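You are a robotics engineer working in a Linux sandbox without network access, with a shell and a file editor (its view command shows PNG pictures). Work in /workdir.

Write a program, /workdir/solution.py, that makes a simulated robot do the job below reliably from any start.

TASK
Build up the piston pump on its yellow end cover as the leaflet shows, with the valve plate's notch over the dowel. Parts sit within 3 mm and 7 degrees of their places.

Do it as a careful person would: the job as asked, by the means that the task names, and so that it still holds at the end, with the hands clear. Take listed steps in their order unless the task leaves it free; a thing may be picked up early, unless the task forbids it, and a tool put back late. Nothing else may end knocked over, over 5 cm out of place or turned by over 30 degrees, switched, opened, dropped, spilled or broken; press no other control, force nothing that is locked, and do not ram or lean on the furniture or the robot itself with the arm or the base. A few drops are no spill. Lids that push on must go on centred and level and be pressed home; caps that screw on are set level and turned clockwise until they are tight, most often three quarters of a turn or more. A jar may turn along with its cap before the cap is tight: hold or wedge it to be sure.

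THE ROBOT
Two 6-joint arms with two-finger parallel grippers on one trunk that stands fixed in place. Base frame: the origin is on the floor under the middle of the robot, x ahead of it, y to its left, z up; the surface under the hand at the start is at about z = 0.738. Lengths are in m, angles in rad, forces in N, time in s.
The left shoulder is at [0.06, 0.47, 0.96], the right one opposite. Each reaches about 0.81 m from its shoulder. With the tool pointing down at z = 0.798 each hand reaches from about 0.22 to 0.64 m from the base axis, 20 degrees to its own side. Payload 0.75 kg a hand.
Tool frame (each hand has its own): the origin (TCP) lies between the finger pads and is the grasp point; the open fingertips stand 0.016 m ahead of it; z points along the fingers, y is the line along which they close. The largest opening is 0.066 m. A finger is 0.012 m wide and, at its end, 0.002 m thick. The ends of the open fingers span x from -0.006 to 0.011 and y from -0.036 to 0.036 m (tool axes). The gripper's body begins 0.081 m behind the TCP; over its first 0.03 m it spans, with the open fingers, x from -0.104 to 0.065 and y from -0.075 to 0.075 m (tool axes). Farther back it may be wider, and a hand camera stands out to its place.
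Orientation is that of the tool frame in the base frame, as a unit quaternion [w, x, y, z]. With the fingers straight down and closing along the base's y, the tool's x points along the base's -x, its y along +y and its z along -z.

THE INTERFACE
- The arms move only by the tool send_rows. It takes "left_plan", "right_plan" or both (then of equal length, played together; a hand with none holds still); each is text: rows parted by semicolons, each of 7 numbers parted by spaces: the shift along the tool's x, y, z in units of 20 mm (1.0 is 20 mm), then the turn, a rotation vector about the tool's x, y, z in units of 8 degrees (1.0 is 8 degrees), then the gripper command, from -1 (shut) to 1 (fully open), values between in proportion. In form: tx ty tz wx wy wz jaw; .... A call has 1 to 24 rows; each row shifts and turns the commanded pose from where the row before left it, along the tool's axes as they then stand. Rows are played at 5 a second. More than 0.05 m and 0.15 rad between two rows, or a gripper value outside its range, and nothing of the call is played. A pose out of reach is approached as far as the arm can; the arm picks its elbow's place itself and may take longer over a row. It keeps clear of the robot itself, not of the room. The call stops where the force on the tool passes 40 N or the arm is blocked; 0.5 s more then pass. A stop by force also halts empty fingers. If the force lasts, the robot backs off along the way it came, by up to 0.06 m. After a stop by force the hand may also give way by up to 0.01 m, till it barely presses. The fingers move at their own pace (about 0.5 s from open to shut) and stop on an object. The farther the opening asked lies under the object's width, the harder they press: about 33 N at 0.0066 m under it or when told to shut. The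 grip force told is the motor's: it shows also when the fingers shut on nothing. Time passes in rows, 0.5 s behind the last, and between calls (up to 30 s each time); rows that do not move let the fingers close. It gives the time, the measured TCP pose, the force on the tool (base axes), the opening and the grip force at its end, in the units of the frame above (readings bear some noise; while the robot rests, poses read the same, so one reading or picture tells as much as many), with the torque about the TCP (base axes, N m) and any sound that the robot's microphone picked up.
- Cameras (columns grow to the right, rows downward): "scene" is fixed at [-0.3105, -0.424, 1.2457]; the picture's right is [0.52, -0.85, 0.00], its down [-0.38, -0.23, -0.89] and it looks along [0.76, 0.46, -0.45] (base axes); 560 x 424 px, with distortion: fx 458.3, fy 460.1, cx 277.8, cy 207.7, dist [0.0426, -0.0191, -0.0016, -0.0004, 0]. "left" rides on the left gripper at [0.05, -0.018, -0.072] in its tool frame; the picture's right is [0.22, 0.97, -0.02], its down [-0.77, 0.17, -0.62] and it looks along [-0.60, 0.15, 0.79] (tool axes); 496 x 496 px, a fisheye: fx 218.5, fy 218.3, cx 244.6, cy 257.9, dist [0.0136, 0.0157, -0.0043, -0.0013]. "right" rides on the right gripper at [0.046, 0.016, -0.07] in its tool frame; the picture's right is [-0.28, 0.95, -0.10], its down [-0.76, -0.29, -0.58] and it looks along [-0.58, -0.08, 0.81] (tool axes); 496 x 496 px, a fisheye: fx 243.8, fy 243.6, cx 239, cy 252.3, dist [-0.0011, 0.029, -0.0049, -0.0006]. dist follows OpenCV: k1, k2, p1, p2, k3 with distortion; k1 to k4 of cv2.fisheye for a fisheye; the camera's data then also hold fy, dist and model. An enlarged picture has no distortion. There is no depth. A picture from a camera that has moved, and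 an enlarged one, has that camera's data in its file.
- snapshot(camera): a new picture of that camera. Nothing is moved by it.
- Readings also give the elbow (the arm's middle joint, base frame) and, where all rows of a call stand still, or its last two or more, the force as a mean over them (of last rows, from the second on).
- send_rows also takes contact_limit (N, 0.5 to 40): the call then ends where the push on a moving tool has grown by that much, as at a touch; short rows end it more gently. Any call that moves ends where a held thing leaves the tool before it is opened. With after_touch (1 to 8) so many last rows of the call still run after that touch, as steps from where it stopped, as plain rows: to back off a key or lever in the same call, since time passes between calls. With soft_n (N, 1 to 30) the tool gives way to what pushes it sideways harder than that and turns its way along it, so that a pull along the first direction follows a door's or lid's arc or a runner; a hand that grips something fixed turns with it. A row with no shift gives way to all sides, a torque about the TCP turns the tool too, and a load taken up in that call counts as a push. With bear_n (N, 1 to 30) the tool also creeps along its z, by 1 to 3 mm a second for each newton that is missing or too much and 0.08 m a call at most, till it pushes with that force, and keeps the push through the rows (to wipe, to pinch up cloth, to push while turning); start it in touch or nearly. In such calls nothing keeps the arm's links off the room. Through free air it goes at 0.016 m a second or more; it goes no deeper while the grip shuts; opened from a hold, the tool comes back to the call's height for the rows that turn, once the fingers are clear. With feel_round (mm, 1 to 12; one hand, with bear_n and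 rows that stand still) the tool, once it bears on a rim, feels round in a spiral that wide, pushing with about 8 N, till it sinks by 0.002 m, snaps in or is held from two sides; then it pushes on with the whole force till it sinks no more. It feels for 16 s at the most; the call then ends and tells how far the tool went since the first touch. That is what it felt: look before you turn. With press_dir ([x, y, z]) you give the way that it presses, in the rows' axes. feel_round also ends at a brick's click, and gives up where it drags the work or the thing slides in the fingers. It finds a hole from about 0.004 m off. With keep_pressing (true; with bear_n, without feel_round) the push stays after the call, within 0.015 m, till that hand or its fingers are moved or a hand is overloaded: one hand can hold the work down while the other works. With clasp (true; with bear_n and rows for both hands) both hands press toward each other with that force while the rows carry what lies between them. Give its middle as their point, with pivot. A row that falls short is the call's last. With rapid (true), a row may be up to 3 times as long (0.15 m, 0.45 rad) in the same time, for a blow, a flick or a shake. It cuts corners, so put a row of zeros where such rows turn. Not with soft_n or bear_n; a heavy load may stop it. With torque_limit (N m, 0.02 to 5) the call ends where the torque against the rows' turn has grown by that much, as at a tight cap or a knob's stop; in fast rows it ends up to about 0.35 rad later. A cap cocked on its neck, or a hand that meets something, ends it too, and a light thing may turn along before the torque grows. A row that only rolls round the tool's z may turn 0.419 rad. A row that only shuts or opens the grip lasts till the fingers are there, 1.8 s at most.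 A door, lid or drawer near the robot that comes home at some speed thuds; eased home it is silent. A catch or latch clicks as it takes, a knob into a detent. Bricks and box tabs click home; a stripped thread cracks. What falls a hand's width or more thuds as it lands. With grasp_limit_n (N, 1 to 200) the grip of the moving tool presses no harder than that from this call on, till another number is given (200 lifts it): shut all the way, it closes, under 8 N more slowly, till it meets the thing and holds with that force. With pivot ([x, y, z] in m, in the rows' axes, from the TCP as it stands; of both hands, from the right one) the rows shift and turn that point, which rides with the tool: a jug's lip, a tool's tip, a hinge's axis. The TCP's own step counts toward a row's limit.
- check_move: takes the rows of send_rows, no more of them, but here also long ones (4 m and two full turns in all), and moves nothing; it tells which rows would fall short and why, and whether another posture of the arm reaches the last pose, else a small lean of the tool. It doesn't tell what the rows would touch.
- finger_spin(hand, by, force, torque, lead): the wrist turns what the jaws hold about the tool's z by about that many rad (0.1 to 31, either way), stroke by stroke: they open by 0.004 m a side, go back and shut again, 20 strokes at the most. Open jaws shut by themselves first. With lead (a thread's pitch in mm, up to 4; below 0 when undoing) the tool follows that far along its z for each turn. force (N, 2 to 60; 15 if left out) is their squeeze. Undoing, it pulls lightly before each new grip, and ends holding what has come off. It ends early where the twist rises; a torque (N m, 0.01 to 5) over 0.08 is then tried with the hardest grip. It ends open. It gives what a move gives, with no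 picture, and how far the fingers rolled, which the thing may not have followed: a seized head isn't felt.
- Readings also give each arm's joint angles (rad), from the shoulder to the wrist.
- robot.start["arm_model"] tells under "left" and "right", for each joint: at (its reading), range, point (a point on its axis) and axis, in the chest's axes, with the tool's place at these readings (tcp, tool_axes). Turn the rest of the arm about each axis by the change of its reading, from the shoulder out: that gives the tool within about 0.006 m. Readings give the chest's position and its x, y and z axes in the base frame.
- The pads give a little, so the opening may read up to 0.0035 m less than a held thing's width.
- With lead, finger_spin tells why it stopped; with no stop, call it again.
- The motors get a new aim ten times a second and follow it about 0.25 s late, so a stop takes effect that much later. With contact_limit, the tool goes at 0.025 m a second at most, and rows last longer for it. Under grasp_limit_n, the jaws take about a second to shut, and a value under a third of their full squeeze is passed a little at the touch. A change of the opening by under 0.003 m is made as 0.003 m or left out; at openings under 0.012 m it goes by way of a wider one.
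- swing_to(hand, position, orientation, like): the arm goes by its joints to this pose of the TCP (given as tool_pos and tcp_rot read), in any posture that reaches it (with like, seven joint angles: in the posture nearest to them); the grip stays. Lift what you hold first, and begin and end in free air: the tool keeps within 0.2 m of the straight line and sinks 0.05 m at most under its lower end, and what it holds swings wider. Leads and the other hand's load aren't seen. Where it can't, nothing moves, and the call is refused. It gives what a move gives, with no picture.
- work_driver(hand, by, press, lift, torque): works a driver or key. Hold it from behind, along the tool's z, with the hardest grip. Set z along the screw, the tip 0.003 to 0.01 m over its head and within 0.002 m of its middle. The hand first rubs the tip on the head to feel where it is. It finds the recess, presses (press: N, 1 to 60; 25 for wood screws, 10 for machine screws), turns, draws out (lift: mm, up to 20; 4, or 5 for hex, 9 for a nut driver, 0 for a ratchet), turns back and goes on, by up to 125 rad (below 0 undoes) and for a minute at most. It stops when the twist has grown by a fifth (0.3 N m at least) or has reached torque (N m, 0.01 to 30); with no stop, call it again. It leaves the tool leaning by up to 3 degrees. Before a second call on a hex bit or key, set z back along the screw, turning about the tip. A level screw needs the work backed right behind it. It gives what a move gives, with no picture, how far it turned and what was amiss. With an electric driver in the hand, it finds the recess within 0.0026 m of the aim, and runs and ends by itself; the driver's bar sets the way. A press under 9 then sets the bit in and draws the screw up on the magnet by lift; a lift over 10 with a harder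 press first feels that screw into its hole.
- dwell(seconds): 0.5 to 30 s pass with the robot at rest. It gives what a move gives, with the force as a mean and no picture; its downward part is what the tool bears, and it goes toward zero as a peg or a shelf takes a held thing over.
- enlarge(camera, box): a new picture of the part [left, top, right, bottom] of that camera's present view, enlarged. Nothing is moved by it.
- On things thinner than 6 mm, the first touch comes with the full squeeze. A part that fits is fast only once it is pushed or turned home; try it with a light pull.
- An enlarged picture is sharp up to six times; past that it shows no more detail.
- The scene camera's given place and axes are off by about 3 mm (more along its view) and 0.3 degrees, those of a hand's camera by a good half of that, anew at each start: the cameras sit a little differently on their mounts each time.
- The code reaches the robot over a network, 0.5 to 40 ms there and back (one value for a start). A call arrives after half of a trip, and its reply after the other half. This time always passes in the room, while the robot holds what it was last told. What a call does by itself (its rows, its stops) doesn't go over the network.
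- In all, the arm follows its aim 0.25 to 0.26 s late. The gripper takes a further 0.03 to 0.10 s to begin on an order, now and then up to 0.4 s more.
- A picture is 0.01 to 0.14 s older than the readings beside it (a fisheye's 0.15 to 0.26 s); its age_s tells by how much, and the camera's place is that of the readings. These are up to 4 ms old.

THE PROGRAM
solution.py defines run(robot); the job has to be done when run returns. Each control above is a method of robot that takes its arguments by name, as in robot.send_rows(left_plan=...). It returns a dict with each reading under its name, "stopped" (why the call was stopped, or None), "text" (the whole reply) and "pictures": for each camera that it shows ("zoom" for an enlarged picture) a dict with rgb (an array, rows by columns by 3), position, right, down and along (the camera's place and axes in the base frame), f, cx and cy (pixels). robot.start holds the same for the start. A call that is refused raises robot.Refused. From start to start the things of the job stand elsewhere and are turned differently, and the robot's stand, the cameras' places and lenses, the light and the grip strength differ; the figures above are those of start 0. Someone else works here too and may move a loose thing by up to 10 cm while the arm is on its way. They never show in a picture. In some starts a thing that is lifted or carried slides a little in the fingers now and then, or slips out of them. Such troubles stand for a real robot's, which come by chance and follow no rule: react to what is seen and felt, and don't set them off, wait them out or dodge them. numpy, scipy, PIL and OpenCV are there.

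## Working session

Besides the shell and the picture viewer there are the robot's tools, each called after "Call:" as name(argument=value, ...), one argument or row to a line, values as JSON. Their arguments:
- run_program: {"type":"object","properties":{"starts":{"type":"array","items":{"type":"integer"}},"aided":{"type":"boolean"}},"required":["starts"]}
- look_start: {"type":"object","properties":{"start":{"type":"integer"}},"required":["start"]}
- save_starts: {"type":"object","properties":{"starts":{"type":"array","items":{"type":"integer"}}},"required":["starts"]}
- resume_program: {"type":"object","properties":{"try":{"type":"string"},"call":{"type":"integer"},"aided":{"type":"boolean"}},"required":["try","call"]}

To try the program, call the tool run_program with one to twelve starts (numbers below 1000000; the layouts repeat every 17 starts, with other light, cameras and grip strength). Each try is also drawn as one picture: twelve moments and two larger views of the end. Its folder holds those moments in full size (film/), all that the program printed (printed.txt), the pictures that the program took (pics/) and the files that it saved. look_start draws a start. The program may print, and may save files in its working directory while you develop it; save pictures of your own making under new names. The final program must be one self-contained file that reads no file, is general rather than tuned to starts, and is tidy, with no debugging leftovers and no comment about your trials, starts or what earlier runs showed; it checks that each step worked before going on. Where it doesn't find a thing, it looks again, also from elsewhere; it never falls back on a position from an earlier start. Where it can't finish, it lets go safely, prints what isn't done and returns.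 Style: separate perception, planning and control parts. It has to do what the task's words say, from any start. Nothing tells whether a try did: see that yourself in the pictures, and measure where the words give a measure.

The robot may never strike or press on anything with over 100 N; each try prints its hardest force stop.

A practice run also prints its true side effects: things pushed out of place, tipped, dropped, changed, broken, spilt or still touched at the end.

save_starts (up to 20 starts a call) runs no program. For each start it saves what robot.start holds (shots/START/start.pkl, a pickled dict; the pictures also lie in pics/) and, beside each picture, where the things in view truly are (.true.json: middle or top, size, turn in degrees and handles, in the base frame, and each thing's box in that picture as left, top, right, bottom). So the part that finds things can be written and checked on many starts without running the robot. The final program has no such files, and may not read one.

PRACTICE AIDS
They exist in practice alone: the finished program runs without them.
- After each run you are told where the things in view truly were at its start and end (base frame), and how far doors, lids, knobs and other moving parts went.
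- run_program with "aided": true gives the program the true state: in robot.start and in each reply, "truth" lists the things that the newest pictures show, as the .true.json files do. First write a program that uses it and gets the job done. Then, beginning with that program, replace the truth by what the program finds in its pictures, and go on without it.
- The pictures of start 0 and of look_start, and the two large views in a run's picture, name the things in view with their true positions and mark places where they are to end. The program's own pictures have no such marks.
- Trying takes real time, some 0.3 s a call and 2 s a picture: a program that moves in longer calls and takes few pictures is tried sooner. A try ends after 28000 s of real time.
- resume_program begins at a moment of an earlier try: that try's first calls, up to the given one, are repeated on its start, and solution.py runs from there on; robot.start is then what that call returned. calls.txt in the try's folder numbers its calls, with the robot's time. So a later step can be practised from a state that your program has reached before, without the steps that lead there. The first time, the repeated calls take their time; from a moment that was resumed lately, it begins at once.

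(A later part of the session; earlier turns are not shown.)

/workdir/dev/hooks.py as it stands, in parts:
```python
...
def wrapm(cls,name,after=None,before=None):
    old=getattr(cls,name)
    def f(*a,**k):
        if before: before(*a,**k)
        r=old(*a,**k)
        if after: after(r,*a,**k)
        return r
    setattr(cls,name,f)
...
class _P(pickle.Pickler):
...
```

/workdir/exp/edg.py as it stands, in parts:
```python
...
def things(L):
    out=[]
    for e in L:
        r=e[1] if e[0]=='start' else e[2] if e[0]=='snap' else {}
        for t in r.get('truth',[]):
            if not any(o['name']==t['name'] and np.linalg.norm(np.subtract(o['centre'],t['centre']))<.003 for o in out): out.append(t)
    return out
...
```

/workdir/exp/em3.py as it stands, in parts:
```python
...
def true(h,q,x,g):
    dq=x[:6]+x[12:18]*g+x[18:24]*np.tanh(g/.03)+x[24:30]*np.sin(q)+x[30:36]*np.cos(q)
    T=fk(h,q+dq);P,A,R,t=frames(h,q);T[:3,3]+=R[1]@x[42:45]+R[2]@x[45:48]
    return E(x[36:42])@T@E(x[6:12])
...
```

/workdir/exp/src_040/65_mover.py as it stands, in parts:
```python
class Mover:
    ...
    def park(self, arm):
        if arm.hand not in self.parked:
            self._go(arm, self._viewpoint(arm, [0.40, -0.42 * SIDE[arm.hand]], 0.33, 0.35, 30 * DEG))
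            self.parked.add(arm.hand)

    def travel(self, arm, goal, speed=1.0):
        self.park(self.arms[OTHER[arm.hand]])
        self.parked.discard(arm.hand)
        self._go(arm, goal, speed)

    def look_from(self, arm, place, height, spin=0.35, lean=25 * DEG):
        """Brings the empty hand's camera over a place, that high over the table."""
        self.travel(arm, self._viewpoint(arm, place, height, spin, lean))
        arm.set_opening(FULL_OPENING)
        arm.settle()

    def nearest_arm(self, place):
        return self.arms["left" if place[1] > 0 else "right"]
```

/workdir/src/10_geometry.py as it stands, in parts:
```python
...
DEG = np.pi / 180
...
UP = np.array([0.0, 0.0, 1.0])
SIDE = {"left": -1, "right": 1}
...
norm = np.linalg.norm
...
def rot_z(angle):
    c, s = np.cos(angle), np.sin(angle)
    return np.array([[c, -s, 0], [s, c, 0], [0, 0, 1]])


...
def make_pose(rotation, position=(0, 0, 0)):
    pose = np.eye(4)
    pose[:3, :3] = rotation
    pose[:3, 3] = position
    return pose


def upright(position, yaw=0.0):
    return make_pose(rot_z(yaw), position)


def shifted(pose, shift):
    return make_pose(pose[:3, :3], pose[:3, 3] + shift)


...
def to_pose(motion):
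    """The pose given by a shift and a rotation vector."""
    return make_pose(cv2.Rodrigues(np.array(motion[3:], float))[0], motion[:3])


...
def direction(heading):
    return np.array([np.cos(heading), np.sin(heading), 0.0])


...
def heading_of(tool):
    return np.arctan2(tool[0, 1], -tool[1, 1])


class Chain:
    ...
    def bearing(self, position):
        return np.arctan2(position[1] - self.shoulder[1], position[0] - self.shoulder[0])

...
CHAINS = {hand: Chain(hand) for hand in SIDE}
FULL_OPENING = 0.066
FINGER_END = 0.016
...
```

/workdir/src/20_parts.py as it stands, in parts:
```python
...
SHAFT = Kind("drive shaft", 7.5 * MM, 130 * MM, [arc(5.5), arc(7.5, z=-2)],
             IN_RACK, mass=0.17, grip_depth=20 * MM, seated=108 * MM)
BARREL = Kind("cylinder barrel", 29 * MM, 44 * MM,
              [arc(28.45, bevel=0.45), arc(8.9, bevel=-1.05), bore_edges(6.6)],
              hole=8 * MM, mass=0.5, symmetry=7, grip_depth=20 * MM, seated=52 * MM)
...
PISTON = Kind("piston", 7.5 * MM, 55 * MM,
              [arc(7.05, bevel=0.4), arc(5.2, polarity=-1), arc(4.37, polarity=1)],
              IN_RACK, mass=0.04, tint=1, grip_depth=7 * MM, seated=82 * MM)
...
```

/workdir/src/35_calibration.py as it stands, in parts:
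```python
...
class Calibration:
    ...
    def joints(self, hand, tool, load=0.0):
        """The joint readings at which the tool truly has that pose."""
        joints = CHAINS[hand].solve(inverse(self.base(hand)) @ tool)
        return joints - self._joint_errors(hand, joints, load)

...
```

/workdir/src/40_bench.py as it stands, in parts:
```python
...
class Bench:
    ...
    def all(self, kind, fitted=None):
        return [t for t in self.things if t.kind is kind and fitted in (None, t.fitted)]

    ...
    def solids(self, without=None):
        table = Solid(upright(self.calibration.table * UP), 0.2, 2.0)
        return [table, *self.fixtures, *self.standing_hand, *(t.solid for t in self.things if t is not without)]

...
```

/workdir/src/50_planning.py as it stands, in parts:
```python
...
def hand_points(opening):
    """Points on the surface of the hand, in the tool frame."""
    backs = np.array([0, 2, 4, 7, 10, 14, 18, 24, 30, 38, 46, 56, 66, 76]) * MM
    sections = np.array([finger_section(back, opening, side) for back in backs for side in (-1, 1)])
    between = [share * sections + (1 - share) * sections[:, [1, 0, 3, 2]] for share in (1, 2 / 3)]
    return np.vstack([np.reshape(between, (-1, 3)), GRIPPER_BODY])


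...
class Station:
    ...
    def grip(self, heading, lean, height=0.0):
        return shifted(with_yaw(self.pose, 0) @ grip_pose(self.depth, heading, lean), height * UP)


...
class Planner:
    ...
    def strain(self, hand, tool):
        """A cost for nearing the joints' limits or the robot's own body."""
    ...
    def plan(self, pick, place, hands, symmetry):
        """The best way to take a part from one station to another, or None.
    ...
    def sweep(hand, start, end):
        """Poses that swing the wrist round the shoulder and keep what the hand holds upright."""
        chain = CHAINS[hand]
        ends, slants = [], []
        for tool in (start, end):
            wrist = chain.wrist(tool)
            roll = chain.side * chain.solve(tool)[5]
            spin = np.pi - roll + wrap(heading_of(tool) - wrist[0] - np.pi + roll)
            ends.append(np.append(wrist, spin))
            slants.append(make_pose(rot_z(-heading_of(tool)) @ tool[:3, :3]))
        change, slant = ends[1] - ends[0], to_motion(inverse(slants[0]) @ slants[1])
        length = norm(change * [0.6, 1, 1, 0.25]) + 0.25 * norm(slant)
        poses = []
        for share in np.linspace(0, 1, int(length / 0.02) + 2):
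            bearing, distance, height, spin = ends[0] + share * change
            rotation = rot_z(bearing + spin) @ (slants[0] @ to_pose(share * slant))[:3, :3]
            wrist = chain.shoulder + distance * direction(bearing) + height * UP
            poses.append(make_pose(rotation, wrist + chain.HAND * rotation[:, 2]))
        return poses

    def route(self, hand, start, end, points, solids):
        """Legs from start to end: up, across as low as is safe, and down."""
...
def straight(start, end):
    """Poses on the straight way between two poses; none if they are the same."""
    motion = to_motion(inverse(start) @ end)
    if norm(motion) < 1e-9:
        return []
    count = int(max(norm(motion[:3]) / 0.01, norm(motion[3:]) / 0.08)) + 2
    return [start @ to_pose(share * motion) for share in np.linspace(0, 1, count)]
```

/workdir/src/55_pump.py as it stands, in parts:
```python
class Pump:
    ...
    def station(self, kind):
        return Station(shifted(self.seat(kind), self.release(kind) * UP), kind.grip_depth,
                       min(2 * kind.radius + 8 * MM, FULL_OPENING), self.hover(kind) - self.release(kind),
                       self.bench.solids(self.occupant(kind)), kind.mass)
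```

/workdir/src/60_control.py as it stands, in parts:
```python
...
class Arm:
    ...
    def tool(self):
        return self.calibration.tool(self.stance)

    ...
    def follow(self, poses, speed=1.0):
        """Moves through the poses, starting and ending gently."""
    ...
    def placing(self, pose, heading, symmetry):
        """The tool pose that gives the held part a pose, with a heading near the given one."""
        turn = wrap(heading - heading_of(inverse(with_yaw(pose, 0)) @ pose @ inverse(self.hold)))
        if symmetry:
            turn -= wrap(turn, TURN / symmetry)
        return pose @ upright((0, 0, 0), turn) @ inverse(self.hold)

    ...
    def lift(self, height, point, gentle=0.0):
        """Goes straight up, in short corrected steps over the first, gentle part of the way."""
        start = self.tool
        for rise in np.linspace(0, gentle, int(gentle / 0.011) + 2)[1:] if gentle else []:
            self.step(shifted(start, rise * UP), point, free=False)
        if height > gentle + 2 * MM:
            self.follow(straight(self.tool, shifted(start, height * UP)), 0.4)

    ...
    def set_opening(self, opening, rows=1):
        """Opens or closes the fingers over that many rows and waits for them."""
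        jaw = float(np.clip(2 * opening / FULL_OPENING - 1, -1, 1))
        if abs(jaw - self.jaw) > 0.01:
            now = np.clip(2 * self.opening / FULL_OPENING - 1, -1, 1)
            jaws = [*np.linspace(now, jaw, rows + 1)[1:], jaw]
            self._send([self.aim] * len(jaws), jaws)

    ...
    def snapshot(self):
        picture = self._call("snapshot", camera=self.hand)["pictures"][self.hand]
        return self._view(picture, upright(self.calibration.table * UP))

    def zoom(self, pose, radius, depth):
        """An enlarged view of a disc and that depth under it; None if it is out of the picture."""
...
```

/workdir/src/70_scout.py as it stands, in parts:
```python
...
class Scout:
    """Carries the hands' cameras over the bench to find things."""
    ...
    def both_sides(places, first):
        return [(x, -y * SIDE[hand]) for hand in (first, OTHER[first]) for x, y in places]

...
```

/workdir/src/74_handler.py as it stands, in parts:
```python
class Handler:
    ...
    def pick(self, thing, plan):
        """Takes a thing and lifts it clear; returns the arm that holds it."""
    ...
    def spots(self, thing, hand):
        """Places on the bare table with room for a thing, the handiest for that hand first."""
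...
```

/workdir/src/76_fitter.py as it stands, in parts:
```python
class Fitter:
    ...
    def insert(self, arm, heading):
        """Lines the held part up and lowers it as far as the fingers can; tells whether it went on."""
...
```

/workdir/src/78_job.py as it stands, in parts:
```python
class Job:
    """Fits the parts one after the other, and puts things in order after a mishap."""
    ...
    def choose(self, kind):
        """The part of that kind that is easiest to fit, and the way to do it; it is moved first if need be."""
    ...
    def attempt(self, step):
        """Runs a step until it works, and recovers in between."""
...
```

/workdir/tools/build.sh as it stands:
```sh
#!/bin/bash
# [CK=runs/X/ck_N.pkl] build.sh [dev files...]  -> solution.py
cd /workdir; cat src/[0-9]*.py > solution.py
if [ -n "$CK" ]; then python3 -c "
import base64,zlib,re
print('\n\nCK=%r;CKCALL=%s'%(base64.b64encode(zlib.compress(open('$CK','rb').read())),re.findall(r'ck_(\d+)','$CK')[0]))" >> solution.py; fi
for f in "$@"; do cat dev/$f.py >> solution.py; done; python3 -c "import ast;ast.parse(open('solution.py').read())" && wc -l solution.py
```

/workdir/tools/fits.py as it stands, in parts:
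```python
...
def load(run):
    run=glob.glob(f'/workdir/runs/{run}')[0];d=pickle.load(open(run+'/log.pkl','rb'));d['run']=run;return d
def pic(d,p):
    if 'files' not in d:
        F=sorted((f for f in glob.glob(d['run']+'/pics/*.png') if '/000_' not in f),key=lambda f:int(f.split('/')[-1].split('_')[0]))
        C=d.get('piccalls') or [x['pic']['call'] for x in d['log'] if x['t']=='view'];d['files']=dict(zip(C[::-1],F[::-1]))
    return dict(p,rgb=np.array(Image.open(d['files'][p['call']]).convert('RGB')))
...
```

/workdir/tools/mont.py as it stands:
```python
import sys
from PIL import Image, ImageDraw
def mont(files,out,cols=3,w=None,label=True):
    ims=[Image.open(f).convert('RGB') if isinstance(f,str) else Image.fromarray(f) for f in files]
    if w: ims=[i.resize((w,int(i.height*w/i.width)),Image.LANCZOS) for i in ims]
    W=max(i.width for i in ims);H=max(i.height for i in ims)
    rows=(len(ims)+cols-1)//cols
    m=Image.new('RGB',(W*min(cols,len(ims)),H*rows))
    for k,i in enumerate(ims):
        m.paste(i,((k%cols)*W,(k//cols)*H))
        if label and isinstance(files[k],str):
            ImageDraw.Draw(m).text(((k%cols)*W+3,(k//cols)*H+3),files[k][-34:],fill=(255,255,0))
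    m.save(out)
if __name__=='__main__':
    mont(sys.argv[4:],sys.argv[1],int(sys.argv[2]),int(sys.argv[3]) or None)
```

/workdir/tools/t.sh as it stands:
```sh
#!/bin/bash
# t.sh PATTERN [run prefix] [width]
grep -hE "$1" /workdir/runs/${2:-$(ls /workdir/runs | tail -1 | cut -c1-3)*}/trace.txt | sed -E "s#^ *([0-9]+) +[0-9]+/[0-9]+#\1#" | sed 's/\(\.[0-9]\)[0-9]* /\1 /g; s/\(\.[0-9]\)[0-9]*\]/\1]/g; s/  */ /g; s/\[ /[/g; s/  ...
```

```bash
cd /workdir; python3 -c "
import json
t=json.load(open('shots/0/pics/000_right.true.json'))
print([x for x in (t if isinstance(t,list) else t['things']) if 'piston' in x['name']][:2])
"; cat dev/x_lim.py; cat tools/ck.py tools/pics.py tools/fits.py tools/sub.py; cat src/38_chart.py; ls runs/046_start124/pics | sed -n '1,4p'; df -h /workdir | tail -1
```

```text
[{'name': 'pump piston', 'centre': [0.282, -0.06, 0.765], 'size': [0.015, 0.015, 0.055], 'yaw': -112.0, 'tilt': 0, 'foot_top_z': [0.737, 0.792], 'box': [240, 81, 253, 93]}, {'name': 'pump piston', 'centre': [0.252, -0.28, 0.765], 'size': [0.015, 0.015, 0.055], 'yaw': -88.0, 'tilt': 0, 'foot_top_z': [0.737, 0.792], 'box': [81, 117, 107, 134]}]
def _run(robot):
    old=_load(robot);j=Job(robot);j.calibration.__dict__.update(old.calibration.__dict__)
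    s=old.steady;station=s._station();g=old.planner.steadying_grip('left',station,s.STROKE)
    a=j.mover.arms['left'];j.mover.travel(a,s.arm.tool)
    _c=a._call
    def c(*x,**k):
        r=_c(*x,**k);print(r['text'][:420]);return r
    a._call=c
    try: j.mover.travel(a,station.grip(*g,.08))
    except Failed as e: print(e)
    print(a.aim,a.joints)
from tools.lib import *
import tools.lib as _l
class _U(pickle.Unpickler):
    def persistent_load(s,n): return getattr(_l,n,None)
def ck(run,call=None):
    fs=sorted(glob.glob(f'/workdir/runs/{run}/ck_*.pkl'),key=lambda f:int(f.split('_')[-1][:-4]))
    return _U(open(fs[-1] if call is None else fs[0] if call==0 else f'/workdir/runs/{run}/ck_{call}.pkl','rb')).load()
# pics.py RUN:call,call RUN:lo-hi ... [w=400] -> v/a.png
from fits import *
ims=[];w=400;cols=4
for a in sys.argv[1:]:
    if a.startswith('w='): w=int(a[2:]);continue
    if a.startswith('c='): cols=int(a[2:]);continue
    run,cs=a.split(':');d=load(run)
    for c in cs.split(','):
        lo,hi=(c.split('-')*2)[:2]
        for k in d['piccalls']:
            if int(lo)<=k<=int(hi):
                im=pic(d,dict(call=k))['rgb'].copy();cv2.putText(im,'%s %d'%(run,k),(4,16),0,.5,(255,255,0));ims.append(im)
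print(len(ims));mont(ims[:20],'/workdir/v/a.png',cols,w)
from lib import *
from PIL import Image
KINDS={k.name:k for k in list(globals().values()) if isinstance(k,Kind)}
KINDS.update({'rotor%d'%i:k for i,k in enumerate(ROTORS)})
def load(run):
    run=glob.glob(f'/workdir/runs/{run}')[0];d=pickle.load(open(run+'/log.pkl','rb'));d['run']=run;return d
def pic(d,p):
    if 'files' not in d:
        F=sorted((f for f in glob.glob(d['run']+'/pics/*.png') if '/000_' not in f),key=lambda f:int(f.split('/')[-1].split('_')[0]))
        C=d.get('piccalls') or [x['pic']['call'] for x in d['log'] if x['t']=='view'];d['files']=dict(zip(C[::-1],F[::-1]))
    return dict(p,rgb=np.array(Image.open(d['files'][p['call']]).convert('RGB')))
def view(d,e):
    v=[x for x in d['log'] if x['t']=='view' and x['pic']['call']==e['pic']['call']][0]
    V=View(pic(d,v['pic']),Stance(v['hand'],v['joints'],v['load']),v['mount'],v['op'],v.get('plane',inverse(v['cam'])@upright(v['table']*UP)))
    if 'clear' in e: V.clear=cv2.imdecode(e['clear'],0)
    return V
if __name__=='__main__':
    ims=[]
    for run in sys.argv[1].split(','):
        d=load(run);sel=sys.argv[2]
        for e in d['log']:
            if e['t']=='fit' and eval(sel,dict(c=e['pic']['call'],q=e['q'] or 0,k=e['kind'],tilt=e['tilt']/DEG)):
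                ims.append(overlay(view(d,e),KINDS[e['kind']],e['pose'],'%s %d %s %.2f'%(run.split('start')[-1],e['pic']['call'],e['kind'],e['q'] or 0)))
    print(len(ims));mont(ims[:20],'/workdir/v/a.png',4 if len(ims)<=12 else 5,400 if len(ims)<=12 else 330)
def sub(f,a,b,n=1):
    f=f if '/' in f else '/workdir/src/'+f
    s=open(f).read();assert a in s,(f,a);open(f,'w').write(s.replace(a,b) if n==0 else s.replace(a,b,n))


# ------------------------------------------------------------------------------------------------
# Perception: the bare table and the fixtures on it
# ------------------------------------------------------------------------------------------------

class Chart:
    """A map of where the table's own colour has been seen."""

    STEP, HALF, MIDDLE = 4 * MM, 0.68, np.array([0.55, 0.0])

    def __init__(self):
        count = int(round(self.HALF / self.STEP))
        self.places = (np.dstack(np.indices((2 * count + 1,) * 2)[::-1]) - count) * self.STEP + self.MIDDLE
        self.unlikeness = np.full(self.places.shape[:2], np.nan)

    def add(self, view, camera, table):
        image, clear = view.flatten(inverse(camera) @ upright([*self.MIDDLE, table]), self.HALF, self.STEP)
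        red, green, blue = np.log(image + 10).transpose(2, 0, 1)
        colours = np.dstack([red - green, blue - green, 0.1 * (red + green + blue)])
        distance = norm(self.places - camera[:2, 3], axis=2)
        below = colours[(clear > 0) & (distance < 0.25)]
        table_colour = np.median(below[below[:, 0] <= np.percentile(below[:, 0], 40)], axis=0)
        seen = (clear > 0) & (distance < 1.9 * (camera[2, 3] - table))
        self.unlikeness = np.fmin(self.unlikeness, np.where(seen, norm(colours - table_colour, axis=2), np.nan))

    @property
    def cover(self):
        """1 where something hides the table or it ends, -1 where it is bare, 0 where it was not seen."""
        return np.nan_to_num(np.clip((self.unlikeness - 0.13) / 0.06, -1, 1)).astype(np.float32)

    def rectangle(self, size, taken):
        """The footprint of that size which stands out best, apart from the solids already taken."""
        cover = self.cover
        for solid in taken:
            points = np.insert(self.places.reshape(-1, 2), 2, solid.pose[2, 3], axis=1)
            cover[solid.distances(points).reshape(cover.shape) < 0.012] = -0.5
        half, border = np.array(size[:2]) / 2, 0.024
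        reach = int((norm(half) + border) / self.STEP)
        cells = (np.dstack(np.indices((2 * reach + 1,) * 2)[::-1]) - reach) * self.STEP
        cover = np.pad(cover, reach)
        options = []
        for yaw in np.arange(-90, 90, 2.5) * DEG:
            outside = (abs(cells @ rot_z(yaw)[:2, :2]) - half).max(axis=2)
            template = (-np.sign(outside) * (abs(outside) < border)).astype(np.float32)
            _, score, _, (column, row) = cv2.minMaxLoc(cv2.matchTemplate(cover, template, cv2.TM_CCORR))
            options.append((score, upright([*self.places[row, column], 0], yaw)))
        return max(options, key=lambda option: option[0])[1]

    def fixtures(self, table, cover):
        """The parts board, the rack and the leaflet, which leans away from the end cover."""
        solids = []
        for size in (BOARD_SIZE, RACK_SIZE):
            pose = shifted(self.rectangle(size, [cover, *solids]), (table + size[2]) * UP)
            solids.append(Solid(pose, size[2], half=(size[0] / 2, size[1] / 2)))
        stand = shifted(self.rectangle(LEAFLET_STAND, [cover, *solids]), table * UP)
        if apply(inverse(stand), cover.pose[:3, 3])[0] > 0:
            stand = stand @ upright((0, 0, 0), np.pi)
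        sheet = (stand @ make_pose(rot_y(-LEAFLET_SLOPE), (-LEAFLET_STAND[0] / 2, 0, 0))
                 @ upright((LEAFLET_HEIGHT / 2, 0, 0)))
        return [*solids, Solid(sheet, 0.12, 4 * MM, (LEAFLET_HEIGHT / 2, LEAFLET_STAND[1] / 2))]

    def open_places(self, room):
        """Places on a coarse grid with at least that much bare table all round."""
        distance = cv2.distanceTransform((self.cover < 0).astype(np.uint8), cv2.DIST_L2, 5) * self.STEP
        return self.places[::5, ::5][distance[::5, ::5] > room]
000_left.json
000_left.png
000_right.json
000_right.png
/dev/vda        252G  6.7G   75G   9% /
```

```bash
cd /workdir; python3 - <<'E'
from tools.sub import sub
sub('50_planning.py','''        """Poses that swing the wrist round the shoulder and keep what the hand holds upright."""
        chain = CHAINS[hand]
        ends, slants = [], []
''','''        """Poses that swing the hand round the shoulder, well clear of it, and keep what it holds upright."""
        chain = CHAINS[hand]
        ends, slants, nearest = [], [], 0.28
''')
sub('50_planning.py','''            slants.append(make_pose(rot_z(-heading_of(tool)) @ tool[:3, :3]))
''','''            slants.append(make_pose(rot_z(-heading_of(tool)) @ tool[:3, :3]))
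            nearest = min(nearest, (tool[:3, 3] - chain.shoulder) @ direction(wrist[0]))
''')
sub('50_planning.py','''            wrist = chain.shoulder + distance * direction(bearing) + height * UP
''','''            distance = max(distance, nearest - chain.HAND * rotation[:, 2] @ direction(bearing))
            wrist = chain.shoulder + distance * direction(bearing) + height * UP
''')
E
cat tools/lib.py | head -40
cat > /tmp/r1.py <<'E'
from tools.ck import *
j=ck('046_start120',215)
t,p=j.choose(BARREL);arm=j.mover.arms[p.hand];st=j.handler.station(t)
goal=st.grip(p.pick_heading,p.lean,0.05)
for leg in j.planner.route(arm.hand,arm.tool,goal,hand_points(arm.opening),j.bench.solids()):
    print('leg')
    for T in leg[::6]: print(T[:3,3].round(3),j.calibration.joints(arm.hand,T).round(2),round(j.planner.strain(arm.hand,T),2))
E
python3 /tmp/r1.py
```

```text
import os; os.environ.setdefault('OMP_NUM_THREADS','1'); os.environ.setdefault('OPENBLAS_NUM_THREADS','1')
import glob,sys,pickle,time
sys.path.insert(0,'/workdir/tools')
from mont import mont
for _f in sorted(glob.glob('/workdir/src/[0-8]*.py')): exec(compile(open(_f).read(),_f,'exec'))
np.set_printoptions(precision=2,suppress=True,linewidth=200)
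def overlay(view,kind,pose,text=None):
    im=view.rgb.copy();c=view.clear
    im[(cv2.dilate(c,None)-c)>0]=(0,255,255)
    if pose is not None:
        for u in view.lens.project(apply(pose,kind.edges[:,:3])):
            if abs(u).max()<3000: cv2.circle(im,(int(round(u[0]*16)),int(round(u[1]*16))),14,(255,0,255),-1,cv2.LINE_AA,4)
    if text: cv2.putText(im,text,(4,20),0,.65,(0,0,0),4);cv2.putText(im,text,(4,20),0,.65,(255,255,0),2)
    return im
leg
[0.4  0.41 0.98] [ 0.32 -0.28  2.23 -0.33  0.76 -2.43] 0.0
[0.38 0.46 0.96] [ 0.28 -0.27  2.27 -0.54  0.87 -1.9 ] 0.0
[0.36 0.5  0.95] [ 0.24 -0.21  2.27 -0.61  1.04 -1.45] 0.0
[0.35 0.52 0.94] [ 0.19 -0.03  2.14 -0.57  1.23 -1.08] 0.0
[0.35 0.51 0.92] [ 0.15  0.13  2.   -0.43  1.42 -0.74] 0.0
[0.34 0.49 0.91] [ 0.1   0.25  1.89 -0.23  1.55 -0.39] 0.0
[0.34 0.45 0.9 ] [ 0.06  0.32  1.84  0.02  1.6  -0.03] 0.0
[0.34 0.41 0.88] [0.02 0.33 1.9  0.29 1.51 0.31] 0.0
[0.34 0.38 0.87] [-0.03  0.29  2.04  0.55  1.32  0.57] 0.0
[0.35 0.36 0.85] [-0.07  0.22  2.24  0.83  1.05  0.73] 0.0
[0.35 0.37 0.84] [-0.12  0.14  2.46  1.19  0.78  0.74] 0.0
[0.38 0.41 0.83] [-0.16  0.14  2.58  1.71  0.58  0.59] 0.0
```

```bash
cd /workdir; cat > dev/x_lay.py <<'E'
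def _run(robot):
    job=Job(robot);b=job.bench;h=job.handler;m=job.mover
    job.attempt(job.scout.survey)
    rng=np.random.default_rng(int(b.calibration.table*1e6))
    for n,t in enumerate([*b.all(PISTON)[:3],b.all(SHAFT)[0]]):
        try:
            hand=m.nearest_arm(t.top).hand
            sp=h.spots(t,hand);sp=sp[2*n:]+sp[:2*n]
            for spot in sp:
                there=h.station(t,upright(spot+t.kind.height*UP))
                if p:=job.planner.plan(h.station(t),there,SIDE,0): break
            arm=h.pick(t,p)
            if n!=2:
                goal=arm.placing(there.pose,p.place_heading,0)
                m.travel(arm,shifted(goal,(.06 if n in(1,3) else .035)*UP),.7)
                arm.follow(straight(arm.tool,shifted(arm.tool@to_pose([0,0,0,0,(.25 if n==0 else .06),0]),(-.025 if n==0 else 0)*UP)),.5)
            print('drop',t.kind.name,(arm.tool@arm.hold)[:3,3].round(3))
            arm.held=None;b.things.remove(t);arm.set_opening(FULL_OPENING);arm.lift(.04,FINGER_END*UP)
        except Failed as e:
            print('failed',e)
            for a in m.arms.values(): a.held=None;a.set_opening(FULL_OPENING)
            if t in b.things: b.things.remove(t)
    for place in job.scout.both_sides(Scout.FIRST_ROUND,'left'):
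        m.look_from(m.nearest_arm(place),place,.3,lean=10*DEG);m.nearest_arm(place).snapshot();LOG[-1]['tag']='round'
    for a in m.arms.values(): m.park(a)
    job._rec=True;_P(open('ck_%d.pkl'%CALL[0],'wb'),1).dump(job)
    L=[]
    for t in LY[::-1]:
        if all(norm(np.subtract(t['centre'],o['centre']))>.01 for o in L): L.append(t)
    for t in L:
        print(t);c=np.array(t['centre']);arm=m.nearest_arm(c);R=.04 if 'piston' in t['name'] else .08
        for hh,off in((.3,.1),(.17,.04)):
            try:
                m.look_from(arm,c-off*direction(arm.chain.bearing(c)+rng.uniform(-1.5,1.5)),hh,lean=15*DEG)
                arm.zoom(upright(c),R,.008);LOG[-1]['tag']=t
            except Failed as e: print(e)
LY=[]
wrapm(_Robot,'note',lambda r,s,rep:LY.extend(t for t in rep.get('truth',[]) or [] if t.get('tilt',0)>30 and ('pump piston' in t['name'] or 'shaft' in t['name'])))
E
tools/build.sh hooks x_lay
```

```text
2572 solution.py
```

Call:
run_program(
  starts=[0,7,8,15,16,9,3,5],
  aided=true,
)

```text
start 0: the program ran to its end; ended at 299 s after 260 calls; force stops 0; side effects: none; picture: runs/047_start0/film.png
truly, at the start (base frame, m): valve plate middle [0.4, 0.194, 0.759], turned 22.0 degrees; cylinder barrel middle [0.671, 0.183, 0.759], turned -27.0 degrees; barrel spring middle [0.501, 0.265, 0.752], turned 157.0 degrees; ball guide middle [0.595, 0.38, 0.745], turned 25.0 degrees; retainer plate middle [0.38, 0.108, 0.758], turned 76.0 degrees; drive shaft middle [0.417, -0.388, 0.806], turned -79.0 degrees; thrust plate middle [0.421, 0.279, 0.76], turned -1.0 degrees; pump piston middle [0.282, -0.06, 0.765], turned -112.0 degrees; pump piston middle [0.252, -0.28, 0.765], turned -88.0 degrees; pump piston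 middle [0.362, -0.353, 0.769], turned -48.0 degrees; pump piston middle [0.263, -0.355, 0.765], turned -37.0 degrees; pump piston middle [0.536, -0.181, 0.765], turned -76.0 degrees; pump piston middle [0.397, -0.164, 0.765], turned -95.0 degrees; pump piston middle [0.411, -0.347, 0.769], turned 35.0 degrees; parts board middle [0.447, 0.183, 0.748], turned -104.0 degrees; pump end cover middle [0.456, -0.071, 0.757], turned -120.0 degrees
truly, at the end (base frame, m): valve plate middle [0.4, 0.194, 0.759], turned 22.0 degrees; cylinder barrel middle [0.671, 0.183, 0.759], turned -27.0 degrees; barrel spring middle [0.501, 0.265, 0.752], turned 157.0 degrees; ball guide middle [0.595, 0.38, 0.745], turned 25.0 degrees; retainer plate middle [0.38, 0.108, 0.758], turned 76.0 degrees; drive shaft middle [0.336, -0.012, 0.802], turned -34.0 degrees; thrust plate middle [0.421, 0.279, 0.76], turned -1.0 degrees; pump piston middle [0.292, -0.174, 0.744], turned -175.0 degrees; pump piston middle [0.252, -0.28, 0.765], turned -88.0 degrees; pump piston middle [0.361, -0.353, 0.769], turned -48.0 degrees; pump piston middle [0.263, -0.355, 0.765], turned -37.0 degrees; pump piston middle [0.536, -0.181, 0.765], turned -75.0 degrees; pump piston middle [0.261, -0.076, 0.744], turned -140.0 degrees; pump piston middle [0.41, -0.346, 0.769], turned 35.0 degrees; piston block middle [0.383, -0.329, 0.752], turned -83.0 degrees; pump end cover middle [0.456, -0.071, 0.757], turned -120.0 degrees
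drop piston [ 0.29 -0.15  0.8 ]
drop piston [ 0.27 -0.12  0.85]
drop piston [ 0.53 -0.18  0.81]
drop drive shaft [ 0.33 -0.02  0.93]
{'name': 'pump piston', 'centre': [0.261, -0.076, 0.744], 'size': [0.015, 0.015, 0.055], 'yaw': -140.0, 'tilt': 88, 'foot_top_z': [0.735, 0.753]}
{'name': 'pump piston', 'centre': [0.292, -0.174, 0.744], 'size': [0.015, 0.015, 0.055], 'yaw': -175.0, 'tilt': 88, 'foot_top_z': [0.733, 0.756]}

start 7: the program ran to its end; ended at 197 s after 190 calls; force stops 0; side effects: none; picture: runs/047_start7/film.png
truly, at the start (base frame, m): valve plate middle [0.444, 0.083, 0.764], turned 96.0 degrees; cylinder barrel middle [0.579, 0.1, 0.773], turned 24.0 degrees; barrel spring middle [0.339, -0.061, 0.748], turned 131.0 degrees; ball guide middle [0.32, 0.175, 0.75], turned -171.0 degrees; retainer plate middle [0.433, 0.17, 0.762], turned 93.0 degrees; drive shaft middle [0.514, -0.389, 0.811], turned -68.0 degrees; thrust plate middle [0.422, 0.257, 0.765], turned 63.0 degrees; pump piston middle [0.337, -0.097, 0.769], turned 75.0 degrees; pump piston middle [0.456, -0.31, 0.773], turned 119.0 degrees; pump piston middle [0.374, -0.337, 0.769], turned -86.0 degrees; pump piston middle [0.533, -0.475, 0.769], turned 144.0 degrees; pump piston middle [0.53, -0.236, 0.769], turned 100.0 degrees; pump piston middle [0.506, -0.305, 0.773], turned -66.0 degrees; pump piston middle [0.602, -0.316, 0.769], turned -28.0 degrees; parts board middle [0.48, 0.176, 0.752], turned -83.0 degrees; piston block middle [0.483, -0.329, 0.757], turned -85.0 degrees
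truly, at the end (base frame, m): valve plate middle [0.444, 0.083, 0.764], turned 96.0 degrees; cylinder barrel middle [0.579, 0.1, 0.773], turned 24.0 degrees; barrel spring middle [0.339, -0.061, 0.748], turned 131.0 degrees; ball guide middle [0.32, 0.175, 0.75], turned -171.0 degrees; retainer plate middle [0.433, 0.17, 0.762], turned 93.0 degrees; drive shaft middle [0.514, -0.389, 0.811], turned -68.0 degrees; thrust plate middle [0.422, 0.257, 0.765], turned 63.0 degrees; pump piston middle [0.337, -0.097, 0.769], turned 75.0 degrees; pump piston middle [0.456, -0.31, 0.773], turned 119.0 degrees; pump piston middle [0.374, -0.337, 0.769], turned -86.0 degrees; pump piston middle [0.533, -0.475, 0.769], turned 144.0 degrees; pump piston middle [0.53, -0.236, 0.769], turned 100.0 degrees; pump piston middle [0.506, -0.305, 0.773], turned -66.0 degrees; pump piston middle [0.602, -0.316, 0.769], turned -28.0 degrees; piston block middle [0.483, -0.329, 0.757], turned -85.0 degrees; parts board middle [0.48, 0.176, 0.752], turned -83.0 degrees
  File "solution.py", line 2529, in run
    try: _run(_Robot(robot))
         ~~~~^^^^^^^^^^^^^^^
  File "solution.py", line 2539, in _run
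    for n,t in enumerate([*b.all(PISTON)[:3],b.all(SHAFT)[0]]):
                                             ~~~~~~~~~~~~^^^
IndexError: list index out of range

start 8: the program ran to its end; ended at 342 s after 289 calls; force stops 0; side effects: none; picture: runs/047_start8/film.png
truly, at the start (base frame, m): valve plate middle [0.318, 0.069, 0.758], turned 165.0 degrees; cylinder barrel middle [0.295, 0.353, 0.758], turned -167.0 degrees; barrel spring middle [0.337, 0.129, 0.751], turned -56.0 degrees; ball guide middle [0.583, 0.195, 0.744], turned -78.0 degrees; retainer plate middle [0.281, 0.148, 0.756], turned 120.0 degrees; drive shaft middle [0.709, -0.261, 0.805], turned 48.0 degrees; thrust plate middle [0.246, 0.229, 0.759], turned 142.0 degrees; pump piston middle [0.555, -0.328, 0.763], turned -10.0 degrees; pump piston middle [0.541, -0.245, 0.763], turned -139.0 degrees; pump piston middle [0.596, -0.403, 0.763], turned 15.0 degrees; pump piston middle [0.719, -0.377, 0.763], turned -145.0 degrees; pump piston middle [0.643, 0.007, 0.763], turned 97.0 degrees; pump piston middle [0.658, -0.194, 0.767], turned -132.0 degrees; pump piston middle [0.612, -0.367, 0.763], turned 118.0 degrees; parts board middle [0.326, 0.169, 0.746], turned -66.0 degrees; pump end cover middle [0.558, -0.027, 0.755], turned -58.0 degrees
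truly, at the end (base frame, m): valve plate middle [0.318, 0.069, 0.758], turned 165.0 degrees; cylinder barrel middle [0.295, 0.353, 0.758], turned -167.0 degrees; barrel spring middle [0.337, 0.129, 0.751], turned -56.0 degrees; ball guide middle [0.583, 0.195, 0.744], turned -78.0 degrees; retainer plate middle [0.281, 0.148, 0.756], turned 120.0 degrees; drive shaft middle [0.385, -0.008, 0.743], turned -65.0 degrees; thrust plate middle [0.246, 0.229, 0.759], turned 142.0 degrees; pump piston middle [0.555, -0.328, 0.763], turned -10.0 degrees; pump piston middle [0.398, -0.052, 0.742], turned 86.0 degrees; pump piston middle [0.596, -0.403, 0.763], turned 15.0 degrees; pump piston middle [0.717, -0.377, 0.763], turned -145.0 degrees; pump piston middle [0.47, 0.237, 0.742], turned 100.0 degrees; pump piston middle [0.658, -0.195, 0.767], turned -132.0 degrees; pump piston middle [0.612, -0.367, 0.763], turned 118.0 degrees; parts board middle [0.326, 0.169, 0.746], turned -66.0 degrees; pump end cover middle [0.558, -0.027, 0.755], turned -58.0 degrees
drop piston [0.49 0.24 0.8 ]
drop piston [ 0.37 -0.08  0.85]
drop piston [ 0.71 -0.38  0.81]
drop drive shaft [ 0.39 -0.02  0.92]
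{'name': 'pump piston', 'centre': [0.47, 0.237, 0.742], 'size': [0.015, 0.015, 0.055], 'yaw': 100.0, 'tilt': 88, 'foot_top_z': [0.731, 0.754]}
{'name': 'pump piston', 'centre': [0.398, -0.052, 0.742], 'size': [0.015, 0.015, 0.055], 'yaw': 86.0, 'tilt': 88, 'foot_top_z': [0.731, 0.754]}
{'name': 'drive shaft', 'centre': [0.385, -0.008, 0.743], 'size': [0.015, 0.015, 0.13], 'yaw': -65.0, 'tilt': 90, 'foot_top_z': [0.733, 0.754]}

start 15: the program ran to its end; ended at 315 s after 263 calls; force stops 0; side effects: none; picture: runs/047_start15/film.png
truly, at the start (base frame, m): valve plate middle [0.345, 0.037, 0.753], turned -37.0 degrees; cylinder barrel middle [0.562, 0.061, 0.753], turned 4.0 degrees; barrel spring middle [0.315, 0.319, 0.737], turned 141.0 degrees; ball guide middle [0.534, 0.29, 0.739], turned 99.0 degrees; retainer plate middle [0.328, 0.123, 0.752], turned 94.0 degrees; drive shaft middle [0.571, -0.392, 0.8], turned -81.0 degrees; thrust plate middle [0.308, 0.209, 0.754], turned 122.0 degrees; pump piston middle [0.405, -0.116, 0.759], turned -150.0 degrees; pump piston middle [0.527, -0.183, 0.759], turned 6.0 degrees; pump piston middle [0.378, -0.276, 0.759], turned 66.0 degrees; pump piston middle [0.415, -0.36, 0.759], turned 171.0 degrees; pump piston middle [0.559, -0.188, 0.759], turned 105.0 degrees; pump piston middle [0.627, -0.246, 0.759], turned 64.0 degrees; pump piston middle [0.661, -0.19, 0.759], turned -154.0 degrees; parts board middle [0.374, 0.133, 0.742], turned -78.0 degrees; pump end cover middle [0.502, -0.083, 0.75], turned -66.0 degrees
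truly, at the end (base frame, m): valve plate middle [0.345, 0.037, 0.753], turned -37.0 degrees; cylinder barrel middle [0.562, 0.061, 0.753], turned 4.0 degrees; barrel spring middle [0.315, 0.319, 0.737], turned 141.0 degrees; ball guide middle [0.534, 0.29, 0.739], turned 99.0 degrees; retainer plate middle [0.328, 0.123, 0.752], turned 94.0 degrees; drive shaft middle [0.4, -0.069, 0.796], turned -39.0 degrees; thrust plate middle [0.308, 0.209, 0.754], turned 122.0 degrees; pump piston middle [0.367, -0.192, 0.738], turned 178.0 degrees; pump piston middle [0.442, -0.238, 0.738], turned 53.0 degrees; pump piston middle [0.381, -0.275, 0.759], turned 66.0 degrees; pump piston middle [0.415, -0.36, 0.759], turned 171.0 degrees; pump piston middle [0.559, -0.188, 0.759], turned 105.0 degrees; pump piston middle [0.627, -0.246, 0.759], turned 64.0 degrees; pump piston middle [0.661, -0.19, 0.759], turned -154.0 degrees; pump end cover middle [0.502, -0.083, 0.75], turned -66.0 degrees; piston block middle [0.531, -0.338, 0.746], turned -76.0 degrees
drop piston [ 0.37 -0.18  0.8 ]
drop piston [ 0.41 -0.22  0.84]
drop piston [ 0.38 -0.28  0.81]
drop drive shaft [ 0.4  -0.08  0.92]
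{'name': 'pump piston', 'centre': [0.442, -0.238, 0.738], 'size': [0.015, 0.015, 0.055], 'yaw': 53.0, 'tilt': 88, 'foot_top_z': [0.726, 0.749]}
{'name': 'pump piston', 'centre': [0.367, -0.192, 0.738], 'size': [0.015, 0.015, 0.055], 'yaw': 178.0, 'tilt': 88, 'foot_top_z': [0.726, 0.749]}

start 16: the program ran to its end; ended at 300 s after 255 calls; force stops 0; side effects: none; picture: runs/047_start16/film.png
truly, at the start (base frame, m): valve plate middle [0.423, 0.176, 0.758], turned 169.0 degrees; cylinder barrel middle [0.517, 0.299, 0.767], turned -1.0 degrees; barrel spring middle [0.686, 0.199, 0.742], turned 116.0 degrees; ball guide middle [0.423, -0.001, 0.744], turned 75.0 degrees; retainer plate middle [0.441, 0.09, 0.756], turned -77.0 degrees; drive shaft middle [0.614, -0.35, 0.805], turned 74.0 degrees; thrust plate middle [0.406, 0.262, 0.759], turned -1.0 degrees; pump piston middle [0.453, -0.236, 0.763], turned -79.0 degrees; pump piston middle [0.544, -0.281, 0.767], turned -9.0 degrees; pump piston middle [0.457, -0.337, 0.763], turned -145.0 degrees; pump piston middle [0.445, -0.44, 0.763], turned -77.0 degrees; pump piston middle [0.623, -0.038, 0.763], turned -154.0 degrees; pump piston middle [0.593, -0.268, 0.767], turned -6.0 degrees; pump piston middle [0.661, -0.185, 0.763], turned 21.0 degrees; parts board middle [0.47, 0.185, 0.746], turned -79.0 degrees; pump end cover middle [0.541, -0.049, 0.755], turned -76.0 degrees
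truly, at the end (base frame, m): valve plate middle [0.423, 0.176, 0.758], turned 169.0 degrees; cylinder barrel middle [0.517, 0.299, 0.767], turned -1.0 degrees; barrel spring middle [0.686, 0.199, 0.742], turned 116.0 degrees; ball guide middle [0.423, -0.001, 0.744], turned 75.0 degrees; retainer plate middle [0.441, 0.09, 0.756], turned -77.0 degrees; drive shaft middle [0.444, -0.083, 0.801], turned 108.0 degrees; thrust plate middle [0.406, 0.262, 0.759], turned -1.0 degrees; pump piston middle [0.414, -0.239, 0.764], turned -77.0 degrees; pump piston middle [0.544, -0.28, 0.767], turned -9.0 degrees; pump piston middle [0.461, -0.335, 0.764], turned -146.0 degrees; pump piston middle [0.445, -0.44, 0.763], turned -77.0 degrees; pump piston middle [0.385, -0.18, 0.743], turned 174.0 degrees; pump piston middle [0.592, -0.268, 0.767], turned -6.0 degrees; pump piston middle [0.661, -0.185, 0.763], turned 21.0 degrees; piston block middle [0.573, -0.294, 0.751], turned -76.0 degrees; pump end cover middle [0.541, -0.049, 0.755], turned -76.0 degrees
drop piston [ 0.39 -0.16  0.8 ]
drop piston [ 0.41 -0.24  0.85]
drop piston [ 0.46 -0.33  0.81]
drop drive shaft [ 0.43 -0.08  0.92]
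{'name': 'pump piston', 'centre': [0.385, -0.18, 0.743], 'size': [0.015, 0.015, 0.055], 'yaw': 174.0, 'tilt': 88, 'foot_top_z': [0.731, 0.754]}

start 9: the program ran to its end; ended at 298 s after 257 calls; force stops 0; side effects: none; picture: runs/047_start9/film.png
truly, at the start (base frame, m): valve plate middle [0.439, 0.145, 0.76], turned 166.0 degrees; cylinder barrel middle [0.633, 0.245, 0.76], turned 88.0 degrees; barrel spring middle [0.337, 0.169, 0.744], turned 169.0 degrees; ball guide middle [0.512, 0.106, 0.755], turned 152.0 degrees; retainer plate middle [0.454, 0.232, 0.758], turned 69.0 degrees; drive shaft middle [0.375, -0.369, 0.807], turned -148.0 degrees; thrust plate middle [0.469, 0.318, 0.761], turned 117.0 degrees; pump piston middle [0.347, -0.051, 0.765], turned -46.0 degrees; pump piston middle [0.294, -0.116, 0.765], turned 174.0 degrees; pump piston middle [0.266, -0.354, 0.765], turned -142.0 degrees; pump piston middle [0.316, -0.435, 0.765], turned 62.0 degrees; pump piston middle [0.466, -0.203, 0.765], turned -172.0 degrees; pump piston middle [0.576, -0.306, 0.765], turned 136.0 degrees; pump piston middle [0.465, -0.252, 0.765], turned 68.0 degrees; piston block middle [0.365, -0.302, 0.753], turned -103.0 degrees; pump end cover middle [0.47, -0.038, 0.757], turned -105.0 degrees
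truly, at the end (base frame, m): valve plate middle [0.439, 0.145, 0.76], turned 166.0 degrees; cylinder barrel middle [0.633, 0.245, 0.76], turned 88.0 degrees; barrel spring middle [0.337, 0.169, 0.744], turned 169.0 degrees; ball guide middle [0.512, 0.106, 0.755], turned 152.0 degrees; retainer plate middle [0.454, 0.232, 0.758], turned 69.0 degrees; drive shaft middle [0.352, -0.09, 0.803], turned -114.0 degrees; thrust plate middle [0.469, 0.318, 0.761], turned 117.0 degrees; pump piston middle [0.392, -0.168, 0.744], turned -1.0 degrees; pump piston middle [0.294, -0.116, 0.765], turned 174.0 degrees; pump piston middle [0.266, -0.354, 0.765], turned -142.0 degrees; pump piston middle [0.316, -0.435, 0.765], turned 62.0 degrees; pump piston middle [0.312, -0.188, 0.744], turned -29.0 degrees; pump piston middle [0.576, -0.306, 0.765], turned 136.0 degrees; pump piston middle [0.466, -0.252, 0.765], turned 69.0 degrees; piston block middle [0.365, -0.302, 0.753], turned -103.0 degrees; pump end cover middle [0.47, -0.038, 0.757], turned -105.0 degrees
drop piston [ 0.39 -0.16  0.81]
drop piston [ 0.33 -0.16  0.85]
drop piston [ 0.47 -0.26  0.81]
drop drive shaft [ 0.35 -0.1   0.93]
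{'name': 'pump piston', 'centre': [0.312, -0.188, 0.744], 'size': [0.015, 0.015, 0.055], 'yaw': -29.0, 'tilt': 88, 'foot_top_z': [0.734, 0.755]}
{'name': 'pump piston', 'centre': [0.392, -0.168, 0.744], 'size': [0.015, 0.015, 0.055], 'yaw': -1.0, 'tilt': 88, 'foot_top_z': [0.734, 0.755]}

start 3: the program ran to its end; ended at 318 s after 292 calls; force stops 0; side effects: none; picture: runs/047_start3/film.png
truly, at the start (base frame, m): valve plate middle [0.409, 0.213, 0.767], turned 133.0 degrees; cylinder barrel middle [0.534, 0.191, 0.776], turned 143.0 degrees; barrel spring middle [0.335, 0.102, 0.751], turned -169.0 degrees; ball guide middle [0.558, 0.344, 0.762], turned -39.0 degrees; retainer plate middle [0.422, 0.299, 0.766], turned 62.0 degrees; drive shaft middle [0.445, -0.307, 0.814], turned -83.0 degrees; thrust plate middle [0.437, 0.386, 0.768], turned -44.0 degrees; pump piston middle [0.321, -0.093, 0.773], turned 8.0 degrees; pump piston middle [0.411, -0.215, 0.777], turned -136.0 degrees; pump piston middle [0.332, -0.216, 0.773], turned 153.0 degrees; pump piston middle [0.531, -0.364, 0.773], turned -16.0 degrees; pump piston middle [0.552, -0.014, 0.773], turned -3.0 degrees; pump piston middle [0.573, -0.14, 0.773], turned -121.0 degrees; pump piston middle [0.55, -0.233, 0.773], turned 113.0 degrees; pump end cover middle [0.449, 0.012, 0.764], turned -74.0 degrees; parts board middle [0.47, 0.292, 0.756], turned -99.0 degrees
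truly, at the end (base frame, m): valve plate middle [0.409, 0.213, 0.767], turned 133.0 degrees; cylinder barrel middle [0.534, 0.191, 0.776], turned 143.0 degrees; barrel spring middle [0.335, 0.102, 0.751], turned -169.0 degrees; ball guide middle [0.558, 0.344, 0.762], turned -39.0 degrees; retainer plate middle [0.422, 0.299, 0.766], turned 62.0 degrees; drive shaft middle [0.308, -0.274, 0.81], turned -69.0 degrees; thrust plate middle [0.437, 0.386, 0.768], turned -44.0 degrees; pump piston middle [0.309, -0.101, 0.752], turned 8.0 degrees; pump piston middle [0.41, -0.215, 0.777], turned -136.0 degrees; pump piston middle [0.332, -0.216, 0.773], turned 153.0 degrees; pump piston middle [0.531, -0.364, 0.773], turned -16.0 degrees; pump piston middle [0.346, -0.125, 0.752], turned 6.0 degrees; pump piston middle [0.573, -0.14, 0.773], turned -121.0 degrees; pump piston middle [0.581, -0.229, 0.752], turned 99.0 degrees; piston block middle [0.431, -0.24, 0.76], turned -100.0 degrees; pump end cover middle [0.449, 0.012, 0.764], turned -74.0 degrees
drop piston [ 0.31 -0.12  0.81]
drop piston [ 0.35 -0.16  0.85]
drop piston [ 0.55 -0.23  0.82]
drop drive shaft [ 0.31 -0.28  0.93]
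{'name': 'pump piston', 'centre': [0.581, -0.229, 0.752], 'size': [0.015, 0.015, 0.055], 'yaw': 99.0, 'tilt': 88, 'foot_top_z': [0.741, 0.763]}
{'name': 'pump piston', 'centre': [0.346, -0.125, 0.752], 'size': [0.015, 0.015, 0.055], 'yaw': 6.0, 'tilt': 88, 'foot_top_z': [0.74, 0.763]}
{'name': 'pump piston', 'centre': [0.309, -0.101, 0.752], 'size': [0.015, 0.015, 0.055], 'yaw': 8.0, 'tilt': 88, 'foot_top_z': [0.743, 0.76]}

start 5: the program ran to its end; ended at 301 s after 263 calls; force stops 0; side effects: none; picture: runs/047_start5/film.png
truly, at the start (base frame, m): valve plate middle [0.325, 0.175, 0.757], turned -170.0 degrees; cylinder barrel middle [0.34, -0.086, 0.757], turned -158.0 degrees; barrel spring middle [0.569, 0.177, 0.741], turned -95.0 degrees; ball guide middle [0.386, 0.387, 0.752], turned -169.0 degrees; retainer plate middle [0.319, 0.264, 0.756], turned 117.0 degrees; drive shaft middle [0.534, -0.327, 0.804], turned -52.0 degrees; thrust plate middle [0.315, 0.351, 0.758], turned -155.0 degrees; pump piston middle [0.401, -0.271, 0.763], turned 53.0 degrees; pump piston middle [0.326, -0.292, 0.763], turned 10.0 degrees; pump piston middle [0.357, -0.329, 0.763], turned 136.0 degrees; pump piston middle [0.414, -0.376, 0.763], turned -3.0 degrees; pump piston middle [0.403, -0.148, 0.763], turned 180.0 degrees; pump piston middle [0.53, -0.243, 0.767], turned -157.0 degrees; pump piston middle [0.68, -0.278, 0.763], turned 122.0 degrees; parts board middle [0.368, 0.266, 0.746], turned -87.0 degrees; pump end cover middle [0.483, -0.006, 0.754], turned -80.0 degrees
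truly, at the end (base frame, m): valve plate middle [0.325, 0.175, 0.757], turned -170.0 degrees; cylinder barrel middle [0.34, -0.086, 0.757], turned -158.0 degrees; barrel spring middle [0.569, 0.177, 0.741], turned -95.0 degrees; ball guide middle [0.386, 0.387, 0.752], turned -169.0 degrees; retainer plate middle [0.319, 0.264, 0.756], turned 117.0 degrees; drive shaft middle [0.568, -0.115, 0.743], turned -86.0 degrees; thrust plate middle [0.315, 0.351, 0.758], turned -155.0 degrees; pump piston middle [0.399, -0.224, 0.742], turned -4.0 degrees; pump piston middle [0.326, -0.292, 0.763], turned 10.0 degrees; pump piston middle [0.357, -0.329, 0.763], turned 136.0 degrees; pump piston middle [0.414, -0.376, 0.763], turned -3.0 degrees; pump piston middle [0.355, -0.215, 0.742], turned -177.0 degrees; pump piston middle [0.528, -0.244, 0.767], turned -130.0 degrees; pump piston middle [0.68, -0.278, 0.763], turned 122.0 degrees; piston block middle [0.504, -0.266, 0.75], turned -88.0 degrees; pump end cover middle [0.483, -0.006, 0.754], turned -80.0 degrees
drop piston [ 0.35 -0.2   0.8 ]
drop piston [ 0.39 -0.26  0.85]
drop piston [ 0.52 -0.25  0.82]
drop drive shaft [ 0.47 -0.12  0.92]
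{'name': 'pump piston', 'centre': [0.355, -0.215, 0.742], 'size': [0.015, 0.015, 0.055], 'yaw': -177.0, 'tilt': 88, 'foot_top_z': [0.733, 0.751]}
{'name': 'pump piston', 'centre': [0.399, -0.224, 0.742], 'size': [0.015, 0.015, 0.055], 'yaw': -4.0, 'tilt': 88, 'foot_top_z': [0.731, 0.753]}
{'name': 'drive shaft', 'centre': [0.568, -0.115, 0.743], 'size': [0.015, 0.015, 0.13], 'yaw': -86.0, 'tilt': 90, 'foot_top_z': [0.732, 0.753]}
```

```bash
cd /workdir; tools/t.sh "shaft" 047_start7 | head -30; cd tools; cat > /tmp/ly.py <<'E'
import sys;sys.path.insert(0,'/workdir/tools')
from fits import *
ims=[]
for r in (0,8,15,9,3,5):
    d=load('047_start%d'%r)
    E=[e for e in d['log'] if isinstance(e.get('tag'),dict)]
    for e in (E[:2]+E[4:] if r in(8,5,3) else E[:2]):
        im=pic(d,e['pic'])['rgb'].copy();cv2.putText(im,'%d %d'%(r,e['pic']['call']),(4,24),0,.8,(255,255,0),2);ims.append(im)
print(len(ims));mont(ims[:20],'/workdir/v/a.png',6,280)
E
python3 /tmp/ly.py
```

```text
89 fit l drive shaft q0.4 [-0.8 12.2 12.1] [0.0 -0.0 0.]
90 fit l drive shaft q0.2 [-2.3 -4.7 -2.4] [-0.0 0.0 -0.]
91 fit l drive shaft q0.2 [-2.1 -4.0 -0.2] [-0.1 0.0 0.]
92 fit l drive shaft q0.2 [0.4 7.0 5.3] [-0.0 0.0 0.]
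127 fit r drive shaft q0.3 [-1.0 -6.4 4.9] [0.2 -0.0 0.]
177 fit r drive shaft q0.2 [-1.1 -1.8 6.2] [-0.0 -0.0 -0.]
18
```

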